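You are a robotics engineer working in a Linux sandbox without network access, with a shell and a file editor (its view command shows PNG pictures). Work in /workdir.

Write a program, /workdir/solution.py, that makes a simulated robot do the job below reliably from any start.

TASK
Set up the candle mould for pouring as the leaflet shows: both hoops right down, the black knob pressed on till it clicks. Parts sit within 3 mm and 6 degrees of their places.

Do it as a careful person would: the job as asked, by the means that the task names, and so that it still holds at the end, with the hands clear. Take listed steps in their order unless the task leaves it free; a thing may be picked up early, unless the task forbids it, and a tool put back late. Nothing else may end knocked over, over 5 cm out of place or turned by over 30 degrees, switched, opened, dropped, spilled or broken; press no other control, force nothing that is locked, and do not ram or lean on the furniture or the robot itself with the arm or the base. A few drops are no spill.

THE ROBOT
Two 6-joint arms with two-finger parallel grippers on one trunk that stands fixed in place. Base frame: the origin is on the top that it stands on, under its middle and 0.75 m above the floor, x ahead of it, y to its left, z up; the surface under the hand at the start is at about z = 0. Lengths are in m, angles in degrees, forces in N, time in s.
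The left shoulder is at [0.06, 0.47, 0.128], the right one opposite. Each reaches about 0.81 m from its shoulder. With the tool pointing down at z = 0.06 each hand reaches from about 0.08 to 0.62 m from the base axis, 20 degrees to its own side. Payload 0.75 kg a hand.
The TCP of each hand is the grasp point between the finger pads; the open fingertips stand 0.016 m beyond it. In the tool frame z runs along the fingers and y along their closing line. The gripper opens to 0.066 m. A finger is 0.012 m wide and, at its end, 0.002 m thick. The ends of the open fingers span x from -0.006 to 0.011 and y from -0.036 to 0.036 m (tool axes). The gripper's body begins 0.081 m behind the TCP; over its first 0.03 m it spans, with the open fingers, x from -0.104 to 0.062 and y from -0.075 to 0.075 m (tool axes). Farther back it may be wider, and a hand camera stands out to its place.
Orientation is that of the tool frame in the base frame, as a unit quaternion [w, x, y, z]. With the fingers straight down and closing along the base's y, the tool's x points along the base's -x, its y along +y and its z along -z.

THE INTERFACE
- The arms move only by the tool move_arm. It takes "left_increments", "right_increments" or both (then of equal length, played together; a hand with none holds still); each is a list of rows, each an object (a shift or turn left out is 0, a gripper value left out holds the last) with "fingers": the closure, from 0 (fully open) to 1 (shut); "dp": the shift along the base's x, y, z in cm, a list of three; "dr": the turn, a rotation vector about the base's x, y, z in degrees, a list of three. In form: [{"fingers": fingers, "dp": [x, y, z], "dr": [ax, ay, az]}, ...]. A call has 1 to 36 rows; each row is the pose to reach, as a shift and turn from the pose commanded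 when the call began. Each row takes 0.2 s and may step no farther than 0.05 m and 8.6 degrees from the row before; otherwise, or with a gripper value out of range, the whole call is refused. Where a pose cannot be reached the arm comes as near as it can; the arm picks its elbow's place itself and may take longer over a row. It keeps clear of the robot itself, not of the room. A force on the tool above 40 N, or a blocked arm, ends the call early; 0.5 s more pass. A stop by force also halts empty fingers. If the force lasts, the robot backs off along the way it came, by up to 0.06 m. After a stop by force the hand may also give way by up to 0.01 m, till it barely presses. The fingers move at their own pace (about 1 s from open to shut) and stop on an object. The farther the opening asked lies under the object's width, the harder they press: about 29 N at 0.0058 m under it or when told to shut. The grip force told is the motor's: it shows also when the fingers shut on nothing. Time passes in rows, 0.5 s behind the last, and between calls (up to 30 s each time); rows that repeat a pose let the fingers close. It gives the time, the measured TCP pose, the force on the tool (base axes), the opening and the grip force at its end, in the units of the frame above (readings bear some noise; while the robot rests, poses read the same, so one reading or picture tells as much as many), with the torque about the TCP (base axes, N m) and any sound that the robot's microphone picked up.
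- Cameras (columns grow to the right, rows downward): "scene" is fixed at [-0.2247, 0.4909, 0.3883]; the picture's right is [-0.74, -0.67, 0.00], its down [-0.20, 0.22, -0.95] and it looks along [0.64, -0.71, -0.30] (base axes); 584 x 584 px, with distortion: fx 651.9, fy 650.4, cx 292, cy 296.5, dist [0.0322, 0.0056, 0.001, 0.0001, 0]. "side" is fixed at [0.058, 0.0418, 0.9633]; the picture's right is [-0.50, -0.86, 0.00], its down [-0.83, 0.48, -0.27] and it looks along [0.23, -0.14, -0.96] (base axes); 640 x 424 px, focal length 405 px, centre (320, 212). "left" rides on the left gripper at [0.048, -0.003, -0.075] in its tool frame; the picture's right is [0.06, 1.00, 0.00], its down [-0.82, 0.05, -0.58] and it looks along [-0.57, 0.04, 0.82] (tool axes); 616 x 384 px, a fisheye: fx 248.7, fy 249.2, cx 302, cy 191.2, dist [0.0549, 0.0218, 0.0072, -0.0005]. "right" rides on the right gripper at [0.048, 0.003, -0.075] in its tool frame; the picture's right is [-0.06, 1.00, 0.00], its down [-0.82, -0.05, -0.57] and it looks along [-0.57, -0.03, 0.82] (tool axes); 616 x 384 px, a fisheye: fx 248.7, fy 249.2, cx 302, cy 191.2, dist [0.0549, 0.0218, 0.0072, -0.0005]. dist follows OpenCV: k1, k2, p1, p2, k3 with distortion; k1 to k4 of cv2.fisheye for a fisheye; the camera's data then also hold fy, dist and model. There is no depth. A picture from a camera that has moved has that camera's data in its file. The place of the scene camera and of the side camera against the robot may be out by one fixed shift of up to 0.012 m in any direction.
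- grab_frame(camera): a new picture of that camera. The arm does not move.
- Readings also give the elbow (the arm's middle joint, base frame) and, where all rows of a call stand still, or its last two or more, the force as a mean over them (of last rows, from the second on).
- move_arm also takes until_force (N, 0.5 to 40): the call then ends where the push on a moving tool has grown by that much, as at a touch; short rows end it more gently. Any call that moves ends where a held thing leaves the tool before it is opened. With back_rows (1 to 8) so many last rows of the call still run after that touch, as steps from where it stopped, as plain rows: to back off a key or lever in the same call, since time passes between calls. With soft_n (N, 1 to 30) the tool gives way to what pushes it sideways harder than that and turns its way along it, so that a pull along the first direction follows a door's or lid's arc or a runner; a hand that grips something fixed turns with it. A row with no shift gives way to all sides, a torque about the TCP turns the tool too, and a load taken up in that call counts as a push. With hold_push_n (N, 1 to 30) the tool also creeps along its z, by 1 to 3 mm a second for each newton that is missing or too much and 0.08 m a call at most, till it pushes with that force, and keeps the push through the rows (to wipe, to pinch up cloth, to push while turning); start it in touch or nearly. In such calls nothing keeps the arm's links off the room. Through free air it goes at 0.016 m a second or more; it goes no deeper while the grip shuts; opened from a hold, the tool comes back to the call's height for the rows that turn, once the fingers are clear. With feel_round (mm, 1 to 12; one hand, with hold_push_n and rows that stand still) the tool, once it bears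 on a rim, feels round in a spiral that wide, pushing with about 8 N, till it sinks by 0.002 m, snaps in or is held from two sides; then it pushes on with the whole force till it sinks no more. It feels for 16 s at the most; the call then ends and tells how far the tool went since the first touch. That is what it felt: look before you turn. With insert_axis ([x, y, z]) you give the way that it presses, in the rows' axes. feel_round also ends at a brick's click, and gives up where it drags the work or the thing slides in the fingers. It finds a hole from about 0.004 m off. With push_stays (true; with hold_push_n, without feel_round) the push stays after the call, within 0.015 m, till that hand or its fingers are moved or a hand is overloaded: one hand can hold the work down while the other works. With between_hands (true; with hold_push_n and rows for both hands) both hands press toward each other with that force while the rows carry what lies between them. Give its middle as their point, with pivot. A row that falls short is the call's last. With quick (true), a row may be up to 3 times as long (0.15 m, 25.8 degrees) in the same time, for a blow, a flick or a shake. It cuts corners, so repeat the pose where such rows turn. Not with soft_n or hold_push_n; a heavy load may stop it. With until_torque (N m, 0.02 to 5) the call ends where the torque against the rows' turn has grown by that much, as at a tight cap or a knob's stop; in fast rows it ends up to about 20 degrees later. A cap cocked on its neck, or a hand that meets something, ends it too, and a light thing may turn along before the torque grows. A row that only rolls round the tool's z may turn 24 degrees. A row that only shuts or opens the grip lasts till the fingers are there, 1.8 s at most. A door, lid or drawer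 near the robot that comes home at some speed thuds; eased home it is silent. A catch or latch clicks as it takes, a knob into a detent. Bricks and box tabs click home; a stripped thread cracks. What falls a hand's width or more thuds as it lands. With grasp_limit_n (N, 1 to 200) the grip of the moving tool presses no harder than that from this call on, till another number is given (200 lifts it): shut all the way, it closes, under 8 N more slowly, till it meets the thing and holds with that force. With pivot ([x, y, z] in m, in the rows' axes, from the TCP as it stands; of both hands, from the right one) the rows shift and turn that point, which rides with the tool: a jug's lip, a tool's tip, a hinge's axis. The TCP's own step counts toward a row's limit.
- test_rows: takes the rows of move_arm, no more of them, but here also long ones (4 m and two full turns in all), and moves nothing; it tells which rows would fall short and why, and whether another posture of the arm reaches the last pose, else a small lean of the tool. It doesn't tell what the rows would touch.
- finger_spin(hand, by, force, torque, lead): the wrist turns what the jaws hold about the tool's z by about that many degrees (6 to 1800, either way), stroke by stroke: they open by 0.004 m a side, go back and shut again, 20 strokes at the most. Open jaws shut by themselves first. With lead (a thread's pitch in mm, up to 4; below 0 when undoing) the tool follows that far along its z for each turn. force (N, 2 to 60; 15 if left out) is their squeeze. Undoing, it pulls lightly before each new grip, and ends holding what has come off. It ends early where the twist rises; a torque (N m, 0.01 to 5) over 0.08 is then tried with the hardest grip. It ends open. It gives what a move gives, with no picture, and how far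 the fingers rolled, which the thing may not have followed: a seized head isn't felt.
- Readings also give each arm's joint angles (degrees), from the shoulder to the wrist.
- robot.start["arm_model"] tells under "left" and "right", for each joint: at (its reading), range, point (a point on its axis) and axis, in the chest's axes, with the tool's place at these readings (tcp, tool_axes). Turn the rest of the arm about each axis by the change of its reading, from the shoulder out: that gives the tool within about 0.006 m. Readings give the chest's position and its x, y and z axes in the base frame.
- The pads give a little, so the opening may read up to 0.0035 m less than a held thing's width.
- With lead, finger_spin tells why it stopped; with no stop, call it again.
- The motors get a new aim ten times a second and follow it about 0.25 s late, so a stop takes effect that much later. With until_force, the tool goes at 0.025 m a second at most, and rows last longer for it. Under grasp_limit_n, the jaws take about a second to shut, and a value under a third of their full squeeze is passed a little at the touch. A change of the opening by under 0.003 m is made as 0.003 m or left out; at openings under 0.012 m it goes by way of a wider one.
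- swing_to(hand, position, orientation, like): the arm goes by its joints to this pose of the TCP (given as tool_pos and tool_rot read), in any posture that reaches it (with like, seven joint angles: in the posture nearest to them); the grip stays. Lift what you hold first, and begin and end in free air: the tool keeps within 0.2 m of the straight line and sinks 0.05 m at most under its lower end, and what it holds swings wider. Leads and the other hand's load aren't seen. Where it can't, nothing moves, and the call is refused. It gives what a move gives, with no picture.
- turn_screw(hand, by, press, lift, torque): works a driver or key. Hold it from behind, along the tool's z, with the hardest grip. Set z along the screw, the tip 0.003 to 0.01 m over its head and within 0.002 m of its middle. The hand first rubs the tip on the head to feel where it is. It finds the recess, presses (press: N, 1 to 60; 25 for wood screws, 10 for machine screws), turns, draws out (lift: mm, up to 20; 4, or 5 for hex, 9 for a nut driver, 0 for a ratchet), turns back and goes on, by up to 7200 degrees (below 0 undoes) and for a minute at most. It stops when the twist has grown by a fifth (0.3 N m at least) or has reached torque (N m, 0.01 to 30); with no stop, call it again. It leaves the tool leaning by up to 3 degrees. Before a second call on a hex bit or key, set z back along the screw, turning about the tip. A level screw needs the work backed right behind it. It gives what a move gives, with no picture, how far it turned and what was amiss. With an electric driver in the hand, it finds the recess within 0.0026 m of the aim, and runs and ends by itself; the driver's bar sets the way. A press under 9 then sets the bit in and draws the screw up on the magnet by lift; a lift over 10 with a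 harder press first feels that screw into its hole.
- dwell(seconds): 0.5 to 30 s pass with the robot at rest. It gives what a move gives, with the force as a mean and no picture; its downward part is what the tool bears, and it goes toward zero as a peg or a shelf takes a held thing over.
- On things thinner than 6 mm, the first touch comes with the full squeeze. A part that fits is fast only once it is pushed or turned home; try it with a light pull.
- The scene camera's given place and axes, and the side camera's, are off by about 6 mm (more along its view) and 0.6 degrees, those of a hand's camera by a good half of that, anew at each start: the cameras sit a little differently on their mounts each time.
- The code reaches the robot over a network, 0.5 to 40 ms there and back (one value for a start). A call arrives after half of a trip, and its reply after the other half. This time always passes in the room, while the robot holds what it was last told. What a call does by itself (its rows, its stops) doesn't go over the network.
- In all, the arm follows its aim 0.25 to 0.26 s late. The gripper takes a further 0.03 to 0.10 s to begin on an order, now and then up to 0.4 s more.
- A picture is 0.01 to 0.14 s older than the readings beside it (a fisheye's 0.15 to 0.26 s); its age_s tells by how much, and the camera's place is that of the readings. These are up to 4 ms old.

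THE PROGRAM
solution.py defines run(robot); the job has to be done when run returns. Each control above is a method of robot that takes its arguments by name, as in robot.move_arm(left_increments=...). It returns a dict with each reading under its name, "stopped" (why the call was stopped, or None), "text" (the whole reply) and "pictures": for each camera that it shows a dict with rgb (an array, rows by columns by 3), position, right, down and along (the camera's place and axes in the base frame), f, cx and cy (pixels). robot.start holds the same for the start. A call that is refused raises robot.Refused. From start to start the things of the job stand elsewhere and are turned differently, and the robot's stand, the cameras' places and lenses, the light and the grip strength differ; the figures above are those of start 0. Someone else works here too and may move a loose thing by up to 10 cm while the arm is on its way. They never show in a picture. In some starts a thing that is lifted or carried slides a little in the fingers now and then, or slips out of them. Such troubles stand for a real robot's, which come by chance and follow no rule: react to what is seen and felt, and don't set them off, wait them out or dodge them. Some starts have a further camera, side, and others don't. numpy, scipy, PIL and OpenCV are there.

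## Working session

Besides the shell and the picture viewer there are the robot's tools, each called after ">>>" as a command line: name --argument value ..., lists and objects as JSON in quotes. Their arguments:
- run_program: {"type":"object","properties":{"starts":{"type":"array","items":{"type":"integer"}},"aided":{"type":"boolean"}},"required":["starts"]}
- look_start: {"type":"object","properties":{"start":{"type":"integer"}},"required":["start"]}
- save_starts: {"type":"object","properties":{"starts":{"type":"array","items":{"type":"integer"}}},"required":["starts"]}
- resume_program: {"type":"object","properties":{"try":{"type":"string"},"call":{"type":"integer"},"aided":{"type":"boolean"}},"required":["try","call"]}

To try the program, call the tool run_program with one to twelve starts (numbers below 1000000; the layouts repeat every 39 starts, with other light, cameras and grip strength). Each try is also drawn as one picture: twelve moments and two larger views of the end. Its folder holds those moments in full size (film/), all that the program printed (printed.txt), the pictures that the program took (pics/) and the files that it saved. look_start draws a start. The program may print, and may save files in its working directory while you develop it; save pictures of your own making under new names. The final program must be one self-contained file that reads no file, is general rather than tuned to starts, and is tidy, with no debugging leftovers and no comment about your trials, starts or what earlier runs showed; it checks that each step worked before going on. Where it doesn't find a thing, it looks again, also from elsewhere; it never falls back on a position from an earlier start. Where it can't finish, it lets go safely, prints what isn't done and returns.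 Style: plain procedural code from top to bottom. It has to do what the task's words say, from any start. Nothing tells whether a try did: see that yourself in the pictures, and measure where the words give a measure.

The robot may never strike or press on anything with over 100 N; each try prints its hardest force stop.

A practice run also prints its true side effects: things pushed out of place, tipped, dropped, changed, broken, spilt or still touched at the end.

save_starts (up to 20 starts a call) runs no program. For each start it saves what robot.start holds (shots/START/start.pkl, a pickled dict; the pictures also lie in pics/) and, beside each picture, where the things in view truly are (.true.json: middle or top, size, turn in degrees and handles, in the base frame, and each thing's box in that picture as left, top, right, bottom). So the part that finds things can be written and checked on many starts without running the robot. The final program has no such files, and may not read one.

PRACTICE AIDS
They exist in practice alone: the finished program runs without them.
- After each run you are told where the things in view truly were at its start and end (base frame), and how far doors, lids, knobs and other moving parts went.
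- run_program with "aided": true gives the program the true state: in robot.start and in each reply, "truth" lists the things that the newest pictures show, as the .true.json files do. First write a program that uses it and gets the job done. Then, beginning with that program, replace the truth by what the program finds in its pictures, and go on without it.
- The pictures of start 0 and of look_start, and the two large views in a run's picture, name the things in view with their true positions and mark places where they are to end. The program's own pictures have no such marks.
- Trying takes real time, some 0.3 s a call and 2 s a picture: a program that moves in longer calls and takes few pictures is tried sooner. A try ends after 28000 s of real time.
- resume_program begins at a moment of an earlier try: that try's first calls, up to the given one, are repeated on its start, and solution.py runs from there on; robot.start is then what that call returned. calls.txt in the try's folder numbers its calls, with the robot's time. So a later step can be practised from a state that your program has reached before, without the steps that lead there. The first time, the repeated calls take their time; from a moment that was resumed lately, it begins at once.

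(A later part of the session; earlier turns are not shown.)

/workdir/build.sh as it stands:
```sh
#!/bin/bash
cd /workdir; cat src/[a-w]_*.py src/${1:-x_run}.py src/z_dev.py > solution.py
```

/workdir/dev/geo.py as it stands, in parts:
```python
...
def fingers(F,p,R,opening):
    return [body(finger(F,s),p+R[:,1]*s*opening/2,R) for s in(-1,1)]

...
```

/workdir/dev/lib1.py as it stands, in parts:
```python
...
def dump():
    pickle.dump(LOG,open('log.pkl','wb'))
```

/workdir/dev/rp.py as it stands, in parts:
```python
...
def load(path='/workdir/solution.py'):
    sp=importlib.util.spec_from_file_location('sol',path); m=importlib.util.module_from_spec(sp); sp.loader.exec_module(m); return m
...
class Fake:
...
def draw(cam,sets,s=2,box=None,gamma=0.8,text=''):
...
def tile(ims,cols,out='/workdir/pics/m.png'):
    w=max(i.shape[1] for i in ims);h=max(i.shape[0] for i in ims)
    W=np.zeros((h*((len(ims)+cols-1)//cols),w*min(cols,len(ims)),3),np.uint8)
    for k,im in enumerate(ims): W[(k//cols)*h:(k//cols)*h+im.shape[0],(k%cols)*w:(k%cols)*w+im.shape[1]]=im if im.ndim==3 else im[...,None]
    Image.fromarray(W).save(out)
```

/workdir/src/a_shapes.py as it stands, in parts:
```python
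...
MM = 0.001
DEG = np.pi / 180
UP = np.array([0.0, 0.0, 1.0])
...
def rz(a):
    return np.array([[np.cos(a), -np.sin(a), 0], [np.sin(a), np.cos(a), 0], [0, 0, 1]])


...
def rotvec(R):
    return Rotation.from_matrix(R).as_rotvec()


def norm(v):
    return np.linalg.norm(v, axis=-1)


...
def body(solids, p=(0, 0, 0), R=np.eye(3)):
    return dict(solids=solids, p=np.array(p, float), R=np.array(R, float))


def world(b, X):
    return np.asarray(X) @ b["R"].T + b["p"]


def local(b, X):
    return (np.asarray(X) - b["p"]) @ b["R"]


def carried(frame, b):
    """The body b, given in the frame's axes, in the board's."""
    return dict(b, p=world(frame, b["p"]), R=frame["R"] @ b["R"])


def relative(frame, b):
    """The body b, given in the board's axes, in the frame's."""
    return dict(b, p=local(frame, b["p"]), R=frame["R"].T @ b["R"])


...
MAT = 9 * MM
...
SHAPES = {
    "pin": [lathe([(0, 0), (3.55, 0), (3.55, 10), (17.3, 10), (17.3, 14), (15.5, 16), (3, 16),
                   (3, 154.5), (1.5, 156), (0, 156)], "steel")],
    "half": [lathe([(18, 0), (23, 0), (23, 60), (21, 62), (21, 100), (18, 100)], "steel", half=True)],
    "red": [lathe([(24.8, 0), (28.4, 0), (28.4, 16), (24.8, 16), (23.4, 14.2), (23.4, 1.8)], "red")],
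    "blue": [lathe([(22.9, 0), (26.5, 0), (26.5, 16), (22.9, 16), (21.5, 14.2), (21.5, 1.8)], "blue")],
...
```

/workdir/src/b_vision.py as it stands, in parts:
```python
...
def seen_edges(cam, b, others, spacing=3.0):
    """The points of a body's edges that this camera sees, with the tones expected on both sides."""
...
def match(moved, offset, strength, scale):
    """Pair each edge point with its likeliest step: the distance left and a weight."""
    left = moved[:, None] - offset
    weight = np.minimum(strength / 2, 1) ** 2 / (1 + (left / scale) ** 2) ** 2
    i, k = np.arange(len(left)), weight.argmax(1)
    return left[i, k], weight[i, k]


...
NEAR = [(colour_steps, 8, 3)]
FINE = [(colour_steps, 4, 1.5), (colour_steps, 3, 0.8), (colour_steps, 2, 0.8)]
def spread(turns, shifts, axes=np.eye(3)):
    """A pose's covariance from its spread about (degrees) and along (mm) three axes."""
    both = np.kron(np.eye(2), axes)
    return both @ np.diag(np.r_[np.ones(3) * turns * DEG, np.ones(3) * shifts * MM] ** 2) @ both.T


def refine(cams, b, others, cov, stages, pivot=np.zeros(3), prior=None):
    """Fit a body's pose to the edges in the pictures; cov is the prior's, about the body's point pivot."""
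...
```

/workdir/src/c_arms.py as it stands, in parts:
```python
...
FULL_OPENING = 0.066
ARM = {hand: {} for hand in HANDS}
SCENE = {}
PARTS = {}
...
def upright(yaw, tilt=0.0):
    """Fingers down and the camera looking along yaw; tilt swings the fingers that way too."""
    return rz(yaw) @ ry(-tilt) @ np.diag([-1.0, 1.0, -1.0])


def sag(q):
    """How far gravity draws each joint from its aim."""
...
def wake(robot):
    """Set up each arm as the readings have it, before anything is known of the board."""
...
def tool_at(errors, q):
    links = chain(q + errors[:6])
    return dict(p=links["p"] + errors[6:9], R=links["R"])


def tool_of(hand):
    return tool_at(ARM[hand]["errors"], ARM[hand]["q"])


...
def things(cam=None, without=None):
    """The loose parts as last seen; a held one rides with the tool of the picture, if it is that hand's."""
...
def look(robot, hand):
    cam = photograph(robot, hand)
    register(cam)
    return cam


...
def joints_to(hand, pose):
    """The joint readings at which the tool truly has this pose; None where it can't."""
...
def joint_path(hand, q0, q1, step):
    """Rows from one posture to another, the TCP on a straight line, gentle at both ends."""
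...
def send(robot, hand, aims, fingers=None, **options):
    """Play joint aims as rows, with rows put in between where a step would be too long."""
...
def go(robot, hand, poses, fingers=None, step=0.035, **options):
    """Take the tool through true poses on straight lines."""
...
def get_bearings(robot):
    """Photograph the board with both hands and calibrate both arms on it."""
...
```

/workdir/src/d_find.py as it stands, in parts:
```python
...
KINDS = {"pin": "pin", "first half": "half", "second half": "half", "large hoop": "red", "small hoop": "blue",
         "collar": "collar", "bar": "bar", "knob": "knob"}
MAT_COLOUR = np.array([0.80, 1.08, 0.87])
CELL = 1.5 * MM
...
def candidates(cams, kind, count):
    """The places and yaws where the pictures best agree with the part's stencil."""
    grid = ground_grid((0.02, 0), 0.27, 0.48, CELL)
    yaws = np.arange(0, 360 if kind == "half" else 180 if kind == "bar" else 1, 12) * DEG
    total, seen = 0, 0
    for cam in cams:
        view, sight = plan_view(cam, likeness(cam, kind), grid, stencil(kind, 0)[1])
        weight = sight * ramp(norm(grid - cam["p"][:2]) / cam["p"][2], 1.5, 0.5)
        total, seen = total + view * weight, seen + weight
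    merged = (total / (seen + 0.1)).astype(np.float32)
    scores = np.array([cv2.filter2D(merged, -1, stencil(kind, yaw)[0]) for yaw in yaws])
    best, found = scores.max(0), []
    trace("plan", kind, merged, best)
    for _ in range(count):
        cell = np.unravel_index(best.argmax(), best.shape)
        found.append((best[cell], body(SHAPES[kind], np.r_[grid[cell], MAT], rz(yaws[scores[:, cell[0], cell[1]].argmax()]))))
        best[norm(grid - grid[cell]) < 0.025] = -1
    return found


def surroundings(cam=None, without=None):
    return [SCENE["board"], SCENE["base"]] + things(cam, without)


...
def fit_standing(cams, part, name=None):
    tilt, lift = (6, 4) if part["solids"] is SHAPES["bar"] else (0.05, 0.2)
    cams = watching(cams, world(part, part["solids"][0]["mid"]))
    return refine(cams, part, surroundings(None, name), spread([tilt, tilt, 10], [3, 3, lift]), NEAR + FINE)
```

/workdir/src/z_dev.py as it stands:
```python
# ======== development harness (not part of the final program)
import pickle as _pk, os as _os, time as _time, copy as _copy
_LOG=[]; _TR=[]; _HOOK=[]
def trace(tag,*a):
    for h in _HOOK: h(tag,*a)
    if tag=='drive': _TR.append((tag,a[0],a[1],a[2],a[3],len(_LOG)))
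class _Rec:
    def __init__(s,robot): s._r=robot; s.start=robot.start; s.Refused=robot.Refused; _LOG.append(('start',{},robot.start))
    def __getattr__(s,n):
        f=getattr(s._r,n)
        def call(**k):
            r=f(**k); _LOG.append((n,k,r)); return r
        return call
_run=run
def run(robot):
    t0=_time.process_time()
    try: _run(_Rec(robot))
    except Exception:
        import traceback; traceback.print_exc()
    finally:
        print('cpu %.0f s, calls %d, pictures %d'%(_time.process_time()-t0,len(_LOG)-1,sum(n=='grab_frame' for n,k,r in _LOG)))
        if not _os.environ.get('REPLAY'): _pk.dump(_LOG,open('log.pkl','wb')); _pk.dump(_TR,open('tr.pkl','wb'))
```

View /workdir/pics/m.png

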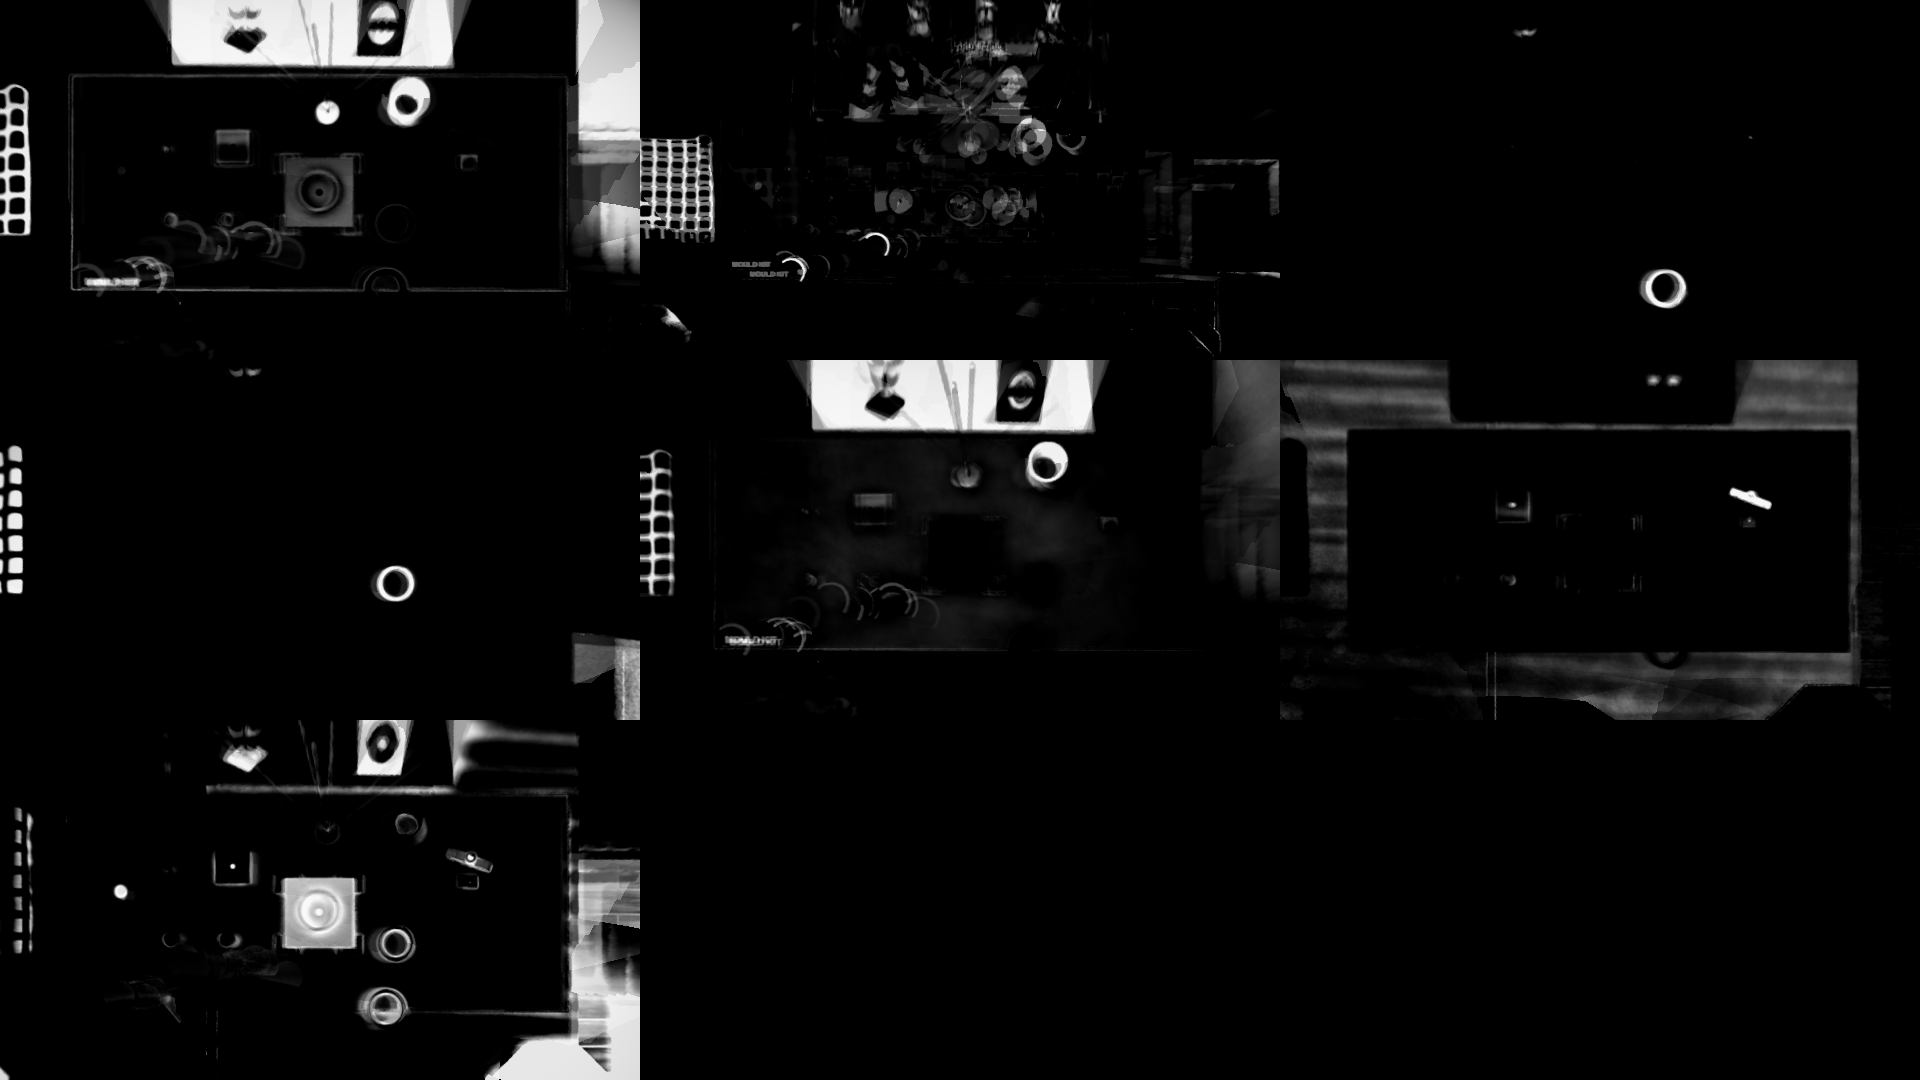

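```bash
cd /workdir; python3 - <<'E'
s=open('src/d_find.py').read()
s=s.replace('[0.80, 1.08, 0.87]','[0.92, 1.12, 0.96]')
s=s.replace('''        found.append((best[cell], body(SHAPES[kind], np.r_[grid[cell], MAT], rz(yaws[scores[:, cell[0], cell[1]].argmax()]))))
''','''        yaw = yaws[scores[:, cell[0], cell[1]].argmax()]
        found.append((best[cell], dict(body(SHAPES[kind], np.r_[grid[cell], MAT], rz(yaw)), kind=kind)))
''')
s=s.replace('part["solids"] is SHAPES["bar"]','part["kind"] == "bar"')
s+='''def find(cams, name):
    """Search the pictures for a part and note where it is.  True if it was found."""
    PARTS.pop(name, None)
    best, found = 0.17, None
    for score, guess in candidates(cams, KINDS[name], 5):
        if all(norm((guess["p"] - other["p"])[:2]) > 0.02 for other in things() + [SCENE["base"]]):
            part = fit_standing(cams, guess)
            trace("candidate", name, score, part)
            if part["fit"] > 0.33 and score * part["fit"] > best:
                best, found = score * part["fit"], part
    if found:
        PARTS[name] = dict(found, name=name)
    return found is not None


'''
open('src/d_find.py','w').write(s)
E
cat > src/e_plan.py <<'E'
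# ---------------------------------------------------------------- planning

# The hand as boxes (x from, x to, y from, y to, z from, z to); a finger's y counts from its tip.
FINGER_BOXES = np.array([(-4, 12, 0, 4, 8, 16), (-9, 14, 0, 10, -5, 8), (-15, 17, 1, 17, -22, -5),
                         (-22, 21, 2, 26, -40, -22), (-28, 28, 5, 30, -81, -40)]) * MM
PALM_BOXES = np.array([(-104, 62, -75, 75, -150, -81), (34, 66, -20, 20, -100, -66), (-50, 50, -50, 50, -240, -150)]) * MM
SIZE = dict(pin=(17.3, 156), half=(23, 100), red=(28.4, 16), blue=(26.5, 16), collar=(29, 28), bar=(33.5, 14), knob=(10, 21))
WIDTH = dict(pin=6, half=42, red=56.8, blue=53, collar=58, bar=16, knob=19.8)
GRIP_HEIGHT = dict(pin=92, half=90, red=12, blue=11, collar=17, bar=10, knob=12)
PAD = np.array([4.5, 0, 9]) * MM


def surface_points(b):
    """Points over a body's outside, some millimetres apart."""
    points = []
    for s in b["solids"]:
        if "profile" in s:
            for A, B in zip(s["profile"], np.roll(s["profile"], -1, 0)):
                for r, z in np.linspace(A, B, int(norm(B - A) / (7 * MM)) + 1, endpoint=False):
                    a = np.linspace(-1, 1, int(r / (1.2 * MM)) + 3) * (np.pi / 2 if s["half"] else np.pi)
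                    points.append(np.c_[r * np.cos(a), r * np.sin(a), 0 * a + z] + s["at"])
        elif s["tone"] != "green":
            points += [np.linspace(A, B, int(norm(B - A) / (7 * MM)) + 2) for A, B in s["lines"]]
    return world(b, np.vstack(points))


def obstacles(without=None):
    """Points on all that stands on the board, and on the slope behind it that is kept for the leaflet."""
    z, y = np.meshgrid(np.arange(0, 0.27, 0.015), np.arange(-0.25, 0.25, 0.015))
    slope = np.c_[0.203 + 0.63 * z.ravel(), y.ravel(), z.ravel()]
    bodies = [SCENE["board"], SCENE["base"]] + [part for name, part in PARTS.items() if name != without]
    return np.vstack([slope] + [surface_points(b) for b in bodies])


def hand_boxes(opening):
    return np.vstack([FINGER_BOXES + np.array([0, 0, 1, 1, 0, 0]) * opening / 2, PALM_BOXES])


def clearance(tool, opening, cloud, held=None):
    """The least gap between the hand, with what it holds, and the points."""
    X = local(tool, cloud)
    X = X[(np.abs(X[:, :2]) < 0.14).all(1) & (X[:, 2] < 0.05)]
    X[:, 1] = np.abs(X[:, 1])
    boxes = hand_boxes(opening)
    gap = norm(np.maximum(0, np.maximum(boxes[:, ::2] - X[:, None], X[:, None] - boxes[:, 1::2]))).min(initial=0.035)
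    if held:
        radius, height = np.array(SIZE[held["kind"]]) * MM
        X = local(carried(tool, held), cloud)
        beside, beyond = norm(X[:, :2]) - radius, np.maximum(-X[:, 2], X[:, 2] - height)
        gap = min(gap, np.hypot(np.maximum(beside, 0), np.maximum(beyond, 0)).min())
    return gap


def palm_height(tool):
    corners = np.array([(b[i], s * b[3], b[k]) for b in PALM_BOXES for i in (0, 1) for s in (-1, 1) for k in (4, 5)])
    return world(tool, corners)[:, 2].min()


def raised(pose, dz):
    return dict(pose, p=pose["p"] + dz * UP)


def tool_for(part, held):
    """The tool's pose that gives a held part the pose of part."""
    R = part["R"] @ held["R"].T
    return dict(p=part["p"] - R @ held["p"], R=R)


def grip(kind, yaw, tilt):
    """A part's pose in the tool's axes when it is taken from this side, with this tilt."""
    R = upright(yaw, tilt).T
    height = GRIP_HEIGHT[kind] + 2 * abs(np.sin(2 * tilt))
    if kind == "pin":
        height = max(50, 156 - (156 - height) / np.cos(tilt))
    off_seam = 8.0 if kind == "half" else 0.0
    return dict(p=PAD - R @ [off_seam, 0, height] * MM, R=R, kind=kind, solids=SHAPES[kind])


def approach_opening(kind):
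    return min(FULL_OPENING, (WIDTH[kind] + (30 if kind in ("pin", "bar", "knob") else 18)) * MM)


def strain(hand, poses):
    """How awkward the poses are for the arm; infinite if one is out of reach."""
    worst = 0
    for pose in poses:
        q = joints_to(hand, pose)
        if q is None or palm_height(pose) < MAT + 0.008:
            return np.inf
        q = q / DEG
        worst = max(worst, max(0, 45 - q[2]) / 15 + max(0, q[2] - 150) / 15 + (q[3] / 45) ** 2
                    + max(0, 30 - q[4]) / 15 + (q[5] / 200) ** 2 + max(0, abs(q[5]) - 150) / 8)
    return worst


def crowding(poses, opening, cloud):
    gap = min(clearance(pose, opening, cloud) for pose in poses)
    return np.inf if gap < 2 * MM else 3 * max(0, 1 - gap / 0.018) ** 2 + (4 * MM / gap) ** 2


def route(hand, goal, opening, start=None):
    """Waypoints to a tool pose: up, across as low as is clear (round about if need be) and down."""
    arm, cloud = ARM[hand], obstacles()
    start = start or tool_of(hand)
    middle = (start["p"] + goal["p"]) / 2
    side = np.cross(UP, goal["p"] - start["p"] + 1e-9)
    side /= norm(side)
    options = [(z + 0.5 * abs(bend), z, bend) for z in np.arange(max(start["p"][2], goal["p"][2]), 0.335, 0.015)
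               for bend in (0, -0.06, 0.06, -0.12, 0.12, -0.2, 0.2)]
    ends = min(clearance(pose, opening, cloud, arm["holds"]) for pose in (start, goal))
    for margin in (0.02, 0.01, min(0.005, 0.8 * ends)):
        for _, z, bend in sorted(options):
            poses = [dict(p=np.r_[pose["p"][:2], z], R=pose["R"]) for pose in (start, goal)]
            qs = [joints_to(hand, pose) for pose in poses]
            if qs[0] is None or qs[1] is None:
                continue
            if bend:
                poses.insert(1, dict(p=np.r_[(middle + bend * side)[:2], z], R=tool_at(arm["errors"], (qs[0] + qs[1]) / 2)["R"]))
                qs.insert(1, joints_to(hand, poses[1]))
                if qs[1] is None:
                    continue
            path = [q for a, b in zip(qs, qs[1:]) for q in joint_path(hand, a, b, 0.02)]
            if all(clearance(tool_at(arm["errors"], q), opening, cloud, arm["holds"]) > margin for q in path):
                return [pose for pose in poses if min(norm(pose["p"] - end["p"]) for end in (start, goal)) > 0.002] + [goal]
    raise RuntimeError(f"the {hand} hand finds no clear way")


# Where each part ends: its height, and the yaws it may have (None for any).
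SEATS = {"pin": (15, None), "first half": (25, [90]), "second half": (25, [-90]), "large hoop": (35, None),
         "small hoop": (87, None), "collar": (113, None), "bar": (141, [90, -90]), "knob": (155, None)}
HOVER = dict(pin=0.095, half=0.04, red=0.05, blue=0.05, collar=0.05, bar=0.045, knob=0.045)
MOST_TILT = dict(pin=60, half=0, red=0, blue=20, collar=40, bar=0, knob=20)


def yaws_of(choices):
    return np.array(choices if choices is not None else range(0, 360, 15)) * DEG


def pick_plans(hand, name, most_tilt):
    """The ways for a hand to take a standing part, as (cost, tilt, the part's pose in the tool)."""
    part, kind, cloud, plans = PARTS[name], KINDS[name], obstacles(name), []
    for tilt in np.arange(0, most_tilt + 1, 10) * DEG:
        for yaw in yaws_of({"half": [0, 180], "bar": [0, 180]}.get(kind)):
            held = grip(kind, yaw, tilt)
            poses = [raised(tool_for(part, held), dz) for dz in (0, 0.02, HOVER[kind])]
            cost = strain(hand, poses)
            if cost < np.inf:
                cost += crowding(poses, approach_opening(kind), cloud) + 2 * tilt
            if cost < np.inf:
                plans.append((cost, tilt, held))
    return sorted(plans, key=lambda plan: plan[0])


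def seat_plans(hand, name, held, low, high):
    """The ways to bring a held part down on the base's axis from high to low, as (cost, yaw)."""
    cloud, plans = obstacles(name), []
    cloud = cloud[norm(cloud[:, :2]) > 0.035]
    for yaw in yaws_of(SEATS[name][1]):
        poses = [tool_for(dict(p=z * UP, R=rz(yaw)), held) for z in (low, high)]
        cost = strain(hand, poses)
        if cost < np.inf:
            cost += crowding(poses, (WIDTH[held["kind"]] + 14) * MM, cloud)
        if cost < np.inf:
            plans.append((cost, yaw))
    return sorted(plans)


E
cat > src/f_do.py <<'E'
# ---------------------------------------------------------------- handling

def closure(opening):
    return float(np.clip(1 - opening / FULL_OPENING, 0, 1))


def travel(robot, hand, goal, opening=None):
    poses = route(hand, goal, max(opening or 0, ARM[hand]["opening"]))
    return go(robot, hand, poses, None if opening is None else closure(opening))


def set_fingers(robot, hand, fingers, **options):
    arm = ARM[hand]
    return send(robot, hand, [arm["q"] - sag(arm["q"]) + arm["bias"]] * 4, fingers, **options)


def settle(robot, hand, goal, point, tolerance, tries=5):
    """Nudge the tool until its point lies, sideways, within tolerance of where the goal pose has it."""
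    for attempt in range(tries + 1):
        miss = world(goal, point) - world(tool_of(hand), point)
        trace("settle", attempt, miss)
        if attempt == tries or (norm(miss[:2]) < tolerance and abs(miss[2]) < 1.5 * MM):
            return norm(miss[:2])
        go(robot, hand, [goal], step=0.003)


def check_held(cam, wide=True):
    """Measure how the part sits in the fingers.  Returns the quality of the match."""
    arm = ARM[cam["hand"]]
    held = arm["holds"]
    part = carried(cam["tool"], held)
    cov = spread([1.5, 3, 2], [2, 0.7, 2], cam["tool"]["R"])
    part = refine([cam], part, surroundings(cam, held["name"]), cov, (NEAR if wide else []) + FINE, local(held, PAD))
    trace("held", cam, part, held)
    arm["holds"] = relative(cam["tool"], part)
    return part["fit"]


def take(robot, hand, name, held):
    kind = KINDS[name]
    travel(robot, hand, raised(tool_for(PARTS[name], held), HOVER[kind]), approach_opening(kind))
    cam = look(robot, hand)
    part = fit_standing([cam], PARTS[name], name)
    trace("fit", cam, part, PARTS[name])
    if part["fit"] < 0.3:
        return False
    if kind not in ("half", "bar"):
        part["R"] = PARTS[name]["R"]
    PARTS[name] = part
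    goal = tool_for(part, held)
    go(robot, hand, [goal], step=0.012)
    settle(robot, hand, goal, PAD, 1.0 * MM, 3)
    cam = look(robot, hand)
    trace("fit", cam, fit_standing([cam], part, name), part)
    reply = set_fingers(robot, hand, 1.0)
    reply = set_fingers(robot, hand, 1.0)
    print("opening", reply[hand + "_opening"], reply[hand + "_gripper_force"])
    tool = tool_of(hand)
    ARM[hand]["holds"] = relative(tool, PARTS.pop(name))
    check_held(look(robot, hand))
    go(robot, hand, [raised(tool, 0.04)], step=0.012)
    check_held(look(robot, hand))
    return True


def let_go(robot, hand, rise):
    arm = ARM[hand]
    held, tool = arm["holds"], tool_of(hand)
    set_fingers(robot, hand, closure((WIDTH[held["kind"]] + 14) * MM))
    PARTS[held["name"]], arm["holds"] = carried(tool, held), None
    go(robot, hand, [raised(tool_of(hand), rise)], step=0.012)


E
cat >> src/z_dev.py <<'E'
def _say(tag,*a):
    f=lambda v,k=1e3: '('+' '.join('%.1f'%(x*k) for x in v)+')'
    if tag=='settle': print('  settle',a[0],f(a[1]))
    if tag=='register' and (a[1]['fit']<0.5 or a[2]<6 and norm(relative(a[1],a[0])['p']-a[0]['p'])>0.002): print('  register pic%d %.2f/%.0f'%(_npic(),a[1]['fit'],a[1]['support']),f(relative(a[1],a[0])['p']-a[0]['p']))
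    if tag=='fit': print('  fit pic%d %s %.2f/%.0f'%(_npic(),a[1].get('name'),a[1]['fit'],a[1]['support']),f(a[1]['p']),'moved',f(a[1]['p']-a[2]['p']),f(rotvec(a[1]['R']@a[2]['R'].T),1/DEG))
    if tag=='held':
        h=relative(a[0]['tool'],a[1]); print('  held pic%d %s %.2f/%.0f'%(_npic(),a[1]['name'],a[1]['fit'],a[1]['support']),'at',f(a[1]['p']),'axis',f(a[1]['R'][:2,2],1/DEG),'change',f(h['p']-a[2]['p']),f(rotvec(h['R']@a[2]['R'].T),1/DEG))
    if tag=='drive':
        ex=[l for l in a[4]['text'].split('\n') if not l.startswith(('t:','left_','right_','chest','left joints','right joints'))]
        if ex or a[4]['stopped']: print('  call',len(_LOG)-1,a[4]['stopped'],ex)
    if tag=='mark':
        print('== %s (call %d)'%(a[0],len(_LOG)-1))
        if not _os.environ.get('REPLAY'): _pk.dump((ARM,SCENE,PARTS),open('mark_%s.pkl'%a[0].replace(' ','_'),'wb'))
def _npic(): return sum(n=='grab_frame' for n,k,r in _LOG)
def _resume(robot,path):
    a,s,p=_pk.load(open('/workdir/runs/'+path,'rb')); ARM.update(a); SCENE.update(s); PARTS.update(p)
_HOOK.append(_say)
E
cat > src/x_run.py <<'E'
def run(robot):
    wake(robot)
    cams = get_bearings(robot)
    for name in list(KINDS)[::-1]:
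        print(name, find(cams, name), PARTS.get(name, {}).get("p"))
    trace("mark", "found")
    hand, name = "right", "pin"
    cost, tilt, held = pick_plans(hand, name, 60)[0]
    print(cost, tilt / DEG)
    if not take(robot, hand, name, held): return
    trace("mark", "pin held")
    arm = ARM[hand]
    yaw = seat_plans(hand, name, arm["holds"], 0.015, 0.05)[0][1]
    at = lambda z: tool_for(dict(p=SCENE["base"]["p"] * [1, 1, 0] + z * MM * UP, R=rz(yaw)), arm["holds"])
    travel(robot, hand, at(50))
    check_held(look(robot, hand))
    go(robot, hand, [at(29)], step=0.006)
    check_held(look(robot, hand))
    trace("mark", "pin over")
    for k in range(6):
        settle(robot, hand, at(28), arm["holds"]["p"], 0.5 * MM, 6)
        r = go(robot, hand, [at(18)], step=0.003, free=False)
        print("down", (carried(tool_of(hand), arm["holds"])["p"] * 1e3).round(1), r[hand + "_contact_force"])
        check_held(look(robot, hand), False)
        go(robot, hand, [at(33)], step=0.004)
E
./build.sh; cd dev; cat > replay.py <<'E'
from rp import *
S=load(); ims=[]
want=[int(a) for a in sys.argv[2:] if a.isdigit()]
def hook(tag,*a):
    if tag in('fit','held') and S._npic() in want:
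        cam,b=a[0],a[1]; e=S.seen_edges(cam,b,S.surroundings(cam,b.get('name')))
        e2=S.seen_edges(cam,S.body(S.BOARD+S.BASE),S.things(cam))
        ims.append(draw(cam,[(e['uv'],(255,0,255)),(e2['uv'],(0,255,255))] if 'raw' not in sys.argv else [],3 if 'z' in sys.argv else 1.5,(190,10,420,220) if 'z' in sys.argv else (90,0,520,300),text=f'{S._npic()} {tag}'))
S._HOOK.append(hook)
try: S.run(Fake(sys.argv[1]))
except End: pass
if ims: tile(ims,3)
E
python3 replay.py 009_start25; python3 replay.py 009_start0
```

```text
  register pic10 0.69/575 (-2.1 -0.0 1.2)
  register pic10 0.64/366 (2.9 0.7 -0.1)
  register pic10 0.66/419 (1.2 -2.1 -0.2)
knob True [0.04 0.29 0.01]
bar True [ 0.01 -0.23  0.01]
collar True [ 0.13 -0.02  0.01]
small hoop True [-0.09 -0.22  0.01]
large hoop True [-0.11 -0.12  0.01]
second half True [-0.12 -0.01  0.01]
first half True [-0.1   0.11  0.01]
pin True [0.03 0.11 0.01]
== found (call 23)
0.3641674687515049 10.0
replay ends at 24 move_arm
cpu 7 s, calls 23, pictures 10
knob True [0.03 0.3  0.01]
bar True [ 0.08 -0.23  0.01]
collar True [ 0.13 -0.13  0.01]
small hoop True [-0.05 -0.11  0.01]
large hoop True [-0.14 -0.1   0.01]
second half True [-0.08  0.13  0.01]
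first half True [-0.12  0.25  0.01]
pin True [ 0.12 -0.01  0.01]
== found (call 23)
0.41771072344485827 10.0
replay ends at 24 move_arm
cpu 6 s, calls 23, pictures 10
```

>>> run_program --starts '[25,0]'

```text
start 25: the program ran to its end; ended at 154 s after 85 calls; force stops 0; side effects: mould pin is still touched; picture: runs/010_start25/film.png
truly, at the start (base frame, m): wick pin middle [0.343, -0.005, 0.087], turned -47.0 degrees; mould half middle [0.201, -0.109, 0.059], turned 64.0 degrees; mould half middle [0.204, -0.018, 0.059], turned -133.0 degrees; large hoop middle [0.203, -0.233, 0.017], turned -98.0 degrees; small hoop middle [0.221, -0.333, 0.017], turned -164.0 degrees; pouring collar middle [0.446, -0.138, 0.023], turned -112.0 degrees; centring bar middle [0.329, -0.349, 0.02], turned -148.0 degrees; wick knob middle [0.351, 0.176, 0.02], turned 123.0 degrees; tea towel middle [0.371, 0.5, 0.003], its own corners [[0.486, 0.667, 0.001], [0.481, 0.665, 0.003], [0.482, 0.659, 0.004], [0.482, 0.654, 0.006]], 26% lying open; mould base middle [0.315, -0.115, 0.022], turned -90.0 degrees; mould kit board middle [0.335, -0.115, 0.011], turned -90.0 degrees
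truly, at the end (base frame, m): wick pin middle [0.312, -0.119, 0.11], turned -44.0 degrees; mould half middle [0.201, -0.109, 0.059], turned 64.0 degrees; mould half middle [0.204, -0.018, 0.059], turned -133.0 degrees; large hoop middle [0.203, -0.233, 0.017], turned -98.0 degrees; small hoop middle [0.221, -0.333, 0.017], turned -164.0 degrees; pouring collar middle [0.446, -0.138, 0.023], turned -112.0 degrees; centring bar middle [0.329, -0.349, 0.02], turned -148.0 degrees; wick knob middle [0.351, 0.176, 0.02], turned 123.0 degrees; mould base middle [0.315, -0.115, 0.022], turned -90.0 degrees; mould kit board middle [0.335, -0.115, 0.011], turned -90.0 degrees; tea towel middle [0.371, 0.5, 0.003], its own corners [[0.486, 0.667, 0.001], [0.481, 0.665, 0.003], [0.482, 0.659, 0.004], [0.482, 0.654, 0.006]], 26% lying open; mould leaflet middle [0.62, -0.115, 0.133], turned -90.0 degrees
 fit pic11 pin 0.49/122 (28.3 110.0 9.1) moved (0.3 -0.0 0.0) (-0.0 0.0 -0.0)
  settle 0 (1.2 -1.8 -1.2)
  settle 1 (1.3 0.8 1.4)
  settle 2 (0.4 -0.0 -0.5)
  fit pic12 pin 0.58/255 (28.0 110.1 9.1) moved (-0.2 0.2 0.1) (-0.0 0.0 1.0)
opening 0.0048 24.7
  held pic13 pin 0.60/227 at (27.9 109.9 9.7) axis (-0.2 -0.1) change (0.2 0.3 -0.7) (0.1 -0.2 -0.0)
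  held pic14 pin 0.64/242 at (28.0 110.5 47.9) axis (-0.2 -0.2) change (-0.0 0.0 -0.1) (-0.0 -0.0 0.0)
== pin held (call 34)
  held pic15 pin 0.64/240 at (0.4 0.2 51.6) axis (-0.3 -0.1) change (0.0 -0.1 0.0) (0.0 0.0 -0.0)
  held pic16 pin 0.60/226 at (-1.5 -0.6 28.9) axis (0.1 0.1) change (-0.1 0.1 0.0) (-0.0 0.0 0.0)
== pin over (call 38)
  settle 0 (1.5 0.6 -0.9)
  settle 1 (0.4 -0.2 -0.7)
down [-0.7 -0.4 18.2] [-2.8, -1.2, -2.4]
  held pic17 pin 0.57/215 at (-0.6 -0.6 18.2) axis (-0.0 0.2) change (0.0 -0.3 0.1) (0.2 0.1 -0.0)
  settle 0 (0.6 -0.8 -4.2)
  settle 1 (1.5 1.7 0.6)
  settle 2 (1.1 1.2 0.4)
  settle 3 (-0.7 -1.2 -0.3)
  settle 4 (-0.0 -0.3 -0.0)
down [-0.7 -1.  17.7] [-0.7, -1.3, -2.4]
  held pic18 pin 0.59/224 at (-0.6 -0.8 17.8) axis (0.0 0.0) change (-0.2 0.1 -0.1) (-0.0 -0.2 0.0)
  settle 0 (0.9 0.1 -3.4)
  settle 1 (0.5 1.3 0.2)
  settle 2 (0.2 -0.7 -0.7)
  settle 3 (0.3 -0.7 -0.7)
  settle 4 (0.5 -0.2 -0.2)
  settle 5 (0.5 -0.2 -0.2)
  settle 6 (0.5 -0.1 -0.2)
down [ 0.3 -0.1 17. ] [1.2, 0.8, -1.1]
  held pic19 pin 0.62/234 at (-0.6 -0.7 17.0) axis (0.6 0.4) change (1.0 0.4 -0.2) (-0.3 0.6 0.1)
  settle 0 (-0.4 0.1 -3.6)
  settle 1 (-0.9 -0.1 -0.2)
  settle 2 (-0.9 0.1 -0.2)
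  settle 3 (-0.8 0.1 -0.2)
  settle 4 (-0.8 0.2 -0.3)
  settle 5 (-0.7 -0.0 -0.3)
  settle 6 (-0.3 0.6 -0.2)
down [ 4.4  4.7 25.8] [2.4, 2.2, 4.3]
  held pic20 pin 0.43/162 at (4.7 4.4 25.5) axis (-0.6 -0.2) change (0.1 -0.4 0.3) (0.2 0.9 -0.1)
  settle 0 (0.3 -1.1 -4.7)
  settle 1 (0.8 2.5 0.7)
  settle 2 (-0.1 1.0 0.3)
  settle 3 (-0.3 0.9 0.2)
  settle 4 (-0.6 0.7 -0.1)
  settle 5 (1.2 0.4 0.2)
  settle 6 (0.1 -1.3 -0.3)
down [ 3.5  4.9 25. ] [1.9, 3.7, 4.4]
  held pic21 pin 0.41/153 at (3.7 5.1 25.2) axis (-0.4 -0.3) change (-0.3 -0.0 -0.2) (0.0 0.8 -0.0)
  settle 0 (-0.3 -1.1 -4.9)
  settle 1 (-0.8 -0.1 -0.0)
  settle 2 (-0.7 -0.1 -0.0)
  settle 3 (-0.9 -0.3 -0.1)
  settle 4 (-0.9 -0.3 -0.1)
  settle 5 (-0.8 -0.2 -0.1)
  settle 6 (-0.8 -0.2 -0.1)
down [ 4.5  4.2 25.3] [2.6, 2.7, 4.7]
  held pic22 pin 0.41/154 at (4.8 3.7 25.4) axis (-0.5 0.0) change (0.3 -0.5 -0.1) (0.2 1.0 -0.0)
cpu 7 s, calls 85, pictures 22

start 0: the program ran to its end; ended at 132 s after 68 calls; force stops 0; side effects: mould pin is still touched; picture: runs/010_start0/film.png
truly, at the start (base frame, m): wick pin middle [0.486, -0.127, 0.087], turned 5.0 degrees; mould half middle [0.293, 0.003, 0.059], turned -43.0 degrees; mould half middle [0.254, 0.129, 0.059], turned -46.0 degrees; large hoop middle [0.222, -0.214, 0.017], turned 58.0 degrees; small hoop middle [0.319, -0.229, 0.017], turned 71.0 degrees; pouring collar middle [0.499, -0.246, 0.023], turned 115.0 degrees; centring bar middle [0.448, -0.342, 0.016], turned -111.0 degrees; wick knob middle [0.396, 0.182, 0.02], turned 13.0 degrees; mould base middle [0.365, -0.115, 0.022], turned -90.0 degrees; mould kit board middle [0.385, -0.115, 0.011], turned -90.0 degrees; mould leaflet middle [0.669, -0.105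, 0.133], turned -91.0 degrees
truly, at the end (base frame, m): wick pin middle [0.366, -0.114, 0.11], turned 6.0 degrees; mould half middle [0.293, 0.003, 0.059], turned -43.0 degrees; mould half middle [0.254, 0.129, 0.059], turned -46.0 degrees; large hoop middle [0.222, -0.214, 0.017], turned 58.0 degrees; small hoop middle [0.319, -0.229, 0.017], turned 72.0 degrees; pouring collar middle [0.499, -0.246, 0.023], turned 115.0 degrees; centring bar middle [0.448, -0.342, 0.016], turned -111.0 degrees; wick knob middle [0.396, 0.182, 0.02], turned 13.0 degrees; mould base middle [0.365, -0.115, 0.022], turned -90.0 degrees; mould kit board middle [0.385, -0.115, 0.011], turned -90.0 degrees; tea towel middle [0.422, 0.5, 0.003], its own corners [[0.536, 0.667, 0.001], [0.531, 0.665, 0.003], [0.532, 0.658, 0.004], [0.532, 0.654, 0.006]], 26% lying open; mould leaflet middle [0.669, -0.105, 0.133], turned -91.0 degrees
knob True [0.03124607 0.29748246 0.00901431]
bar True [ 0.08234779 -0.2268989   0.00930125]
collar True [ 0.1338066  -0.13128221  0.00909966]
small hoop True [-0.0455377  -0.11436359  0.00899044]
large hoop True [-0.14294851 -0.09861725  0.00945209]
second half True [-0.08108015  0.12599709  0.00891828]
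first half True [-0.11895016  0.25283468  0.00909215]
pin True [ 0.12144451 -0.01214186  0.00897799]
== found (call 23)
0.4183833274376044 10.0
  fit pic11 pin 0.59/150 (121.6 -12.2 9.0) moved (0.2 -0.0 0.0) (-0.0 0.0 -0.3)
  settle 0 (0.2 0.0 -0.5)
  fit pic12 pin 0.63/296 (121.3 -12.1 9.1) moved (-0.3 0.1 0.1) (-0.0 -0.0 1.6)
opening 0.0049 29.2
  held pic13 pin 0.68/271 at (121.4 -11.9 9.8) axis (-0.0 0.0) change (-0.4 0.3 -0.9) (0.0 -0.1 0.0)
  held pic14 pin 0.65/259 at (121.7 -12.4 49.1) axis (0.1 0.2) change (0.0 0.0 0.0) (-0.0 0.1 0.0)
== pin held (call 32)
  held pic15 pin 0.58/234 at (-1.6 1.4 51.3) axis (-0.3 -0.5) change (-0.1 -0.1 -0.0) (0.1 -0.2 -0.0)
  held pic16 pin 0.63/253 at (-0.7 -0.8 28.4) axis (0.0 0.0) change (-0.0 -0.0 -0.0) (0.0 -0.0 -0.0)
== pin over (call 36)
  settle 0 (0.7 0.8 -0.4)
  settle 1 (0.8 0.9 0.4)
  settle 2 (0.1 -0.4 -0.1)
down [ 0.3  0.5 18.7] [3.9, 3.7, 0.1]
  held pic17 pin 0.59/239 at (0.2 0.2 18.6) axis (0.0 0.2) change (0.1 -0.0 -0.0) (0.0 0.1 -0.0)
  settle 0 (1.4 0.7 -2.4)
  settle 1 (0.0 -0.3 -0.4)
down [ 0.4 -0.  17.8] [0.4, 1.6, -0.5]
  held pic18 pin 0.63/254 at (0.1 -0.4 17.8) axis (0.2 0.4) change (0.4 -0.1 -0.1) (0.0 0.3 -0.0)
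  settle 0 (1.6 0.0 -2.2)
  settle 1 (0.2 -0.3 -0.8)
down [ 1.2  0.6 18.5] [2.7, 1.3, 0.8]
  held pic19 pin 0.63/254 at (0.5 -0.3 18.5) axis (0.3 0.7) change (1.1 -0.2 -0.2) (0.1 0.8 -0.0)
  settle 0 (1.4 0.2 -3.0)
  settle 1 (-1.2 -1.6 -1.6)
  settle 2 (1.8 1.7 0.8)
  settle 3 (-0.6 0.0 0.3)
  settle 4 (-0.4 0.3 0.3)
  settle 5 (-0.4 0.3 0.2)
  settle 6 (-0.5 0.2 0.1)
down [-0.6 -0.7 18. ] [-1.9, -1.7, -3.2]
  held pic20 pin 0.61/248 at (-0.8 -0.6 18.0) axis (0.3 0.1) change (0.1 0.2 -0.0) (-0.1 0.1 0.0)
  settle 0 (-0.2 0.8 -2.9)
  settle 1 (-0.0 -0.5 -0.9)
down [ 0.1 -0.5 17.1] [0.9, 1.6, 0.3]
  held pic21 pin 0.63/255 at (0.2 -0.6 17.1) axis (0.0 0.1) change (-0.0 -0.1 0.0) (0.1 -0.0 -0.0)
  settle 0 (-0.2 0.6 -4.6)
  settle 1 (1.2 0.9 0.4)
  settle 2 (1.3 0.9 -0.0)
  settle 3 (-0.0 0.4 -0.6)
down [ 0.9  0.1 18.8] [0.9, 1.9, -0.6]
  held pic22 pin 0.61/246 at (0.5 -0.0 18.8) axis (0.2 0.1) change (0.3 0.3 -0.1) (-0.2 0.2 0.1)
cpu 7 s, calls 68, pictures 22
```

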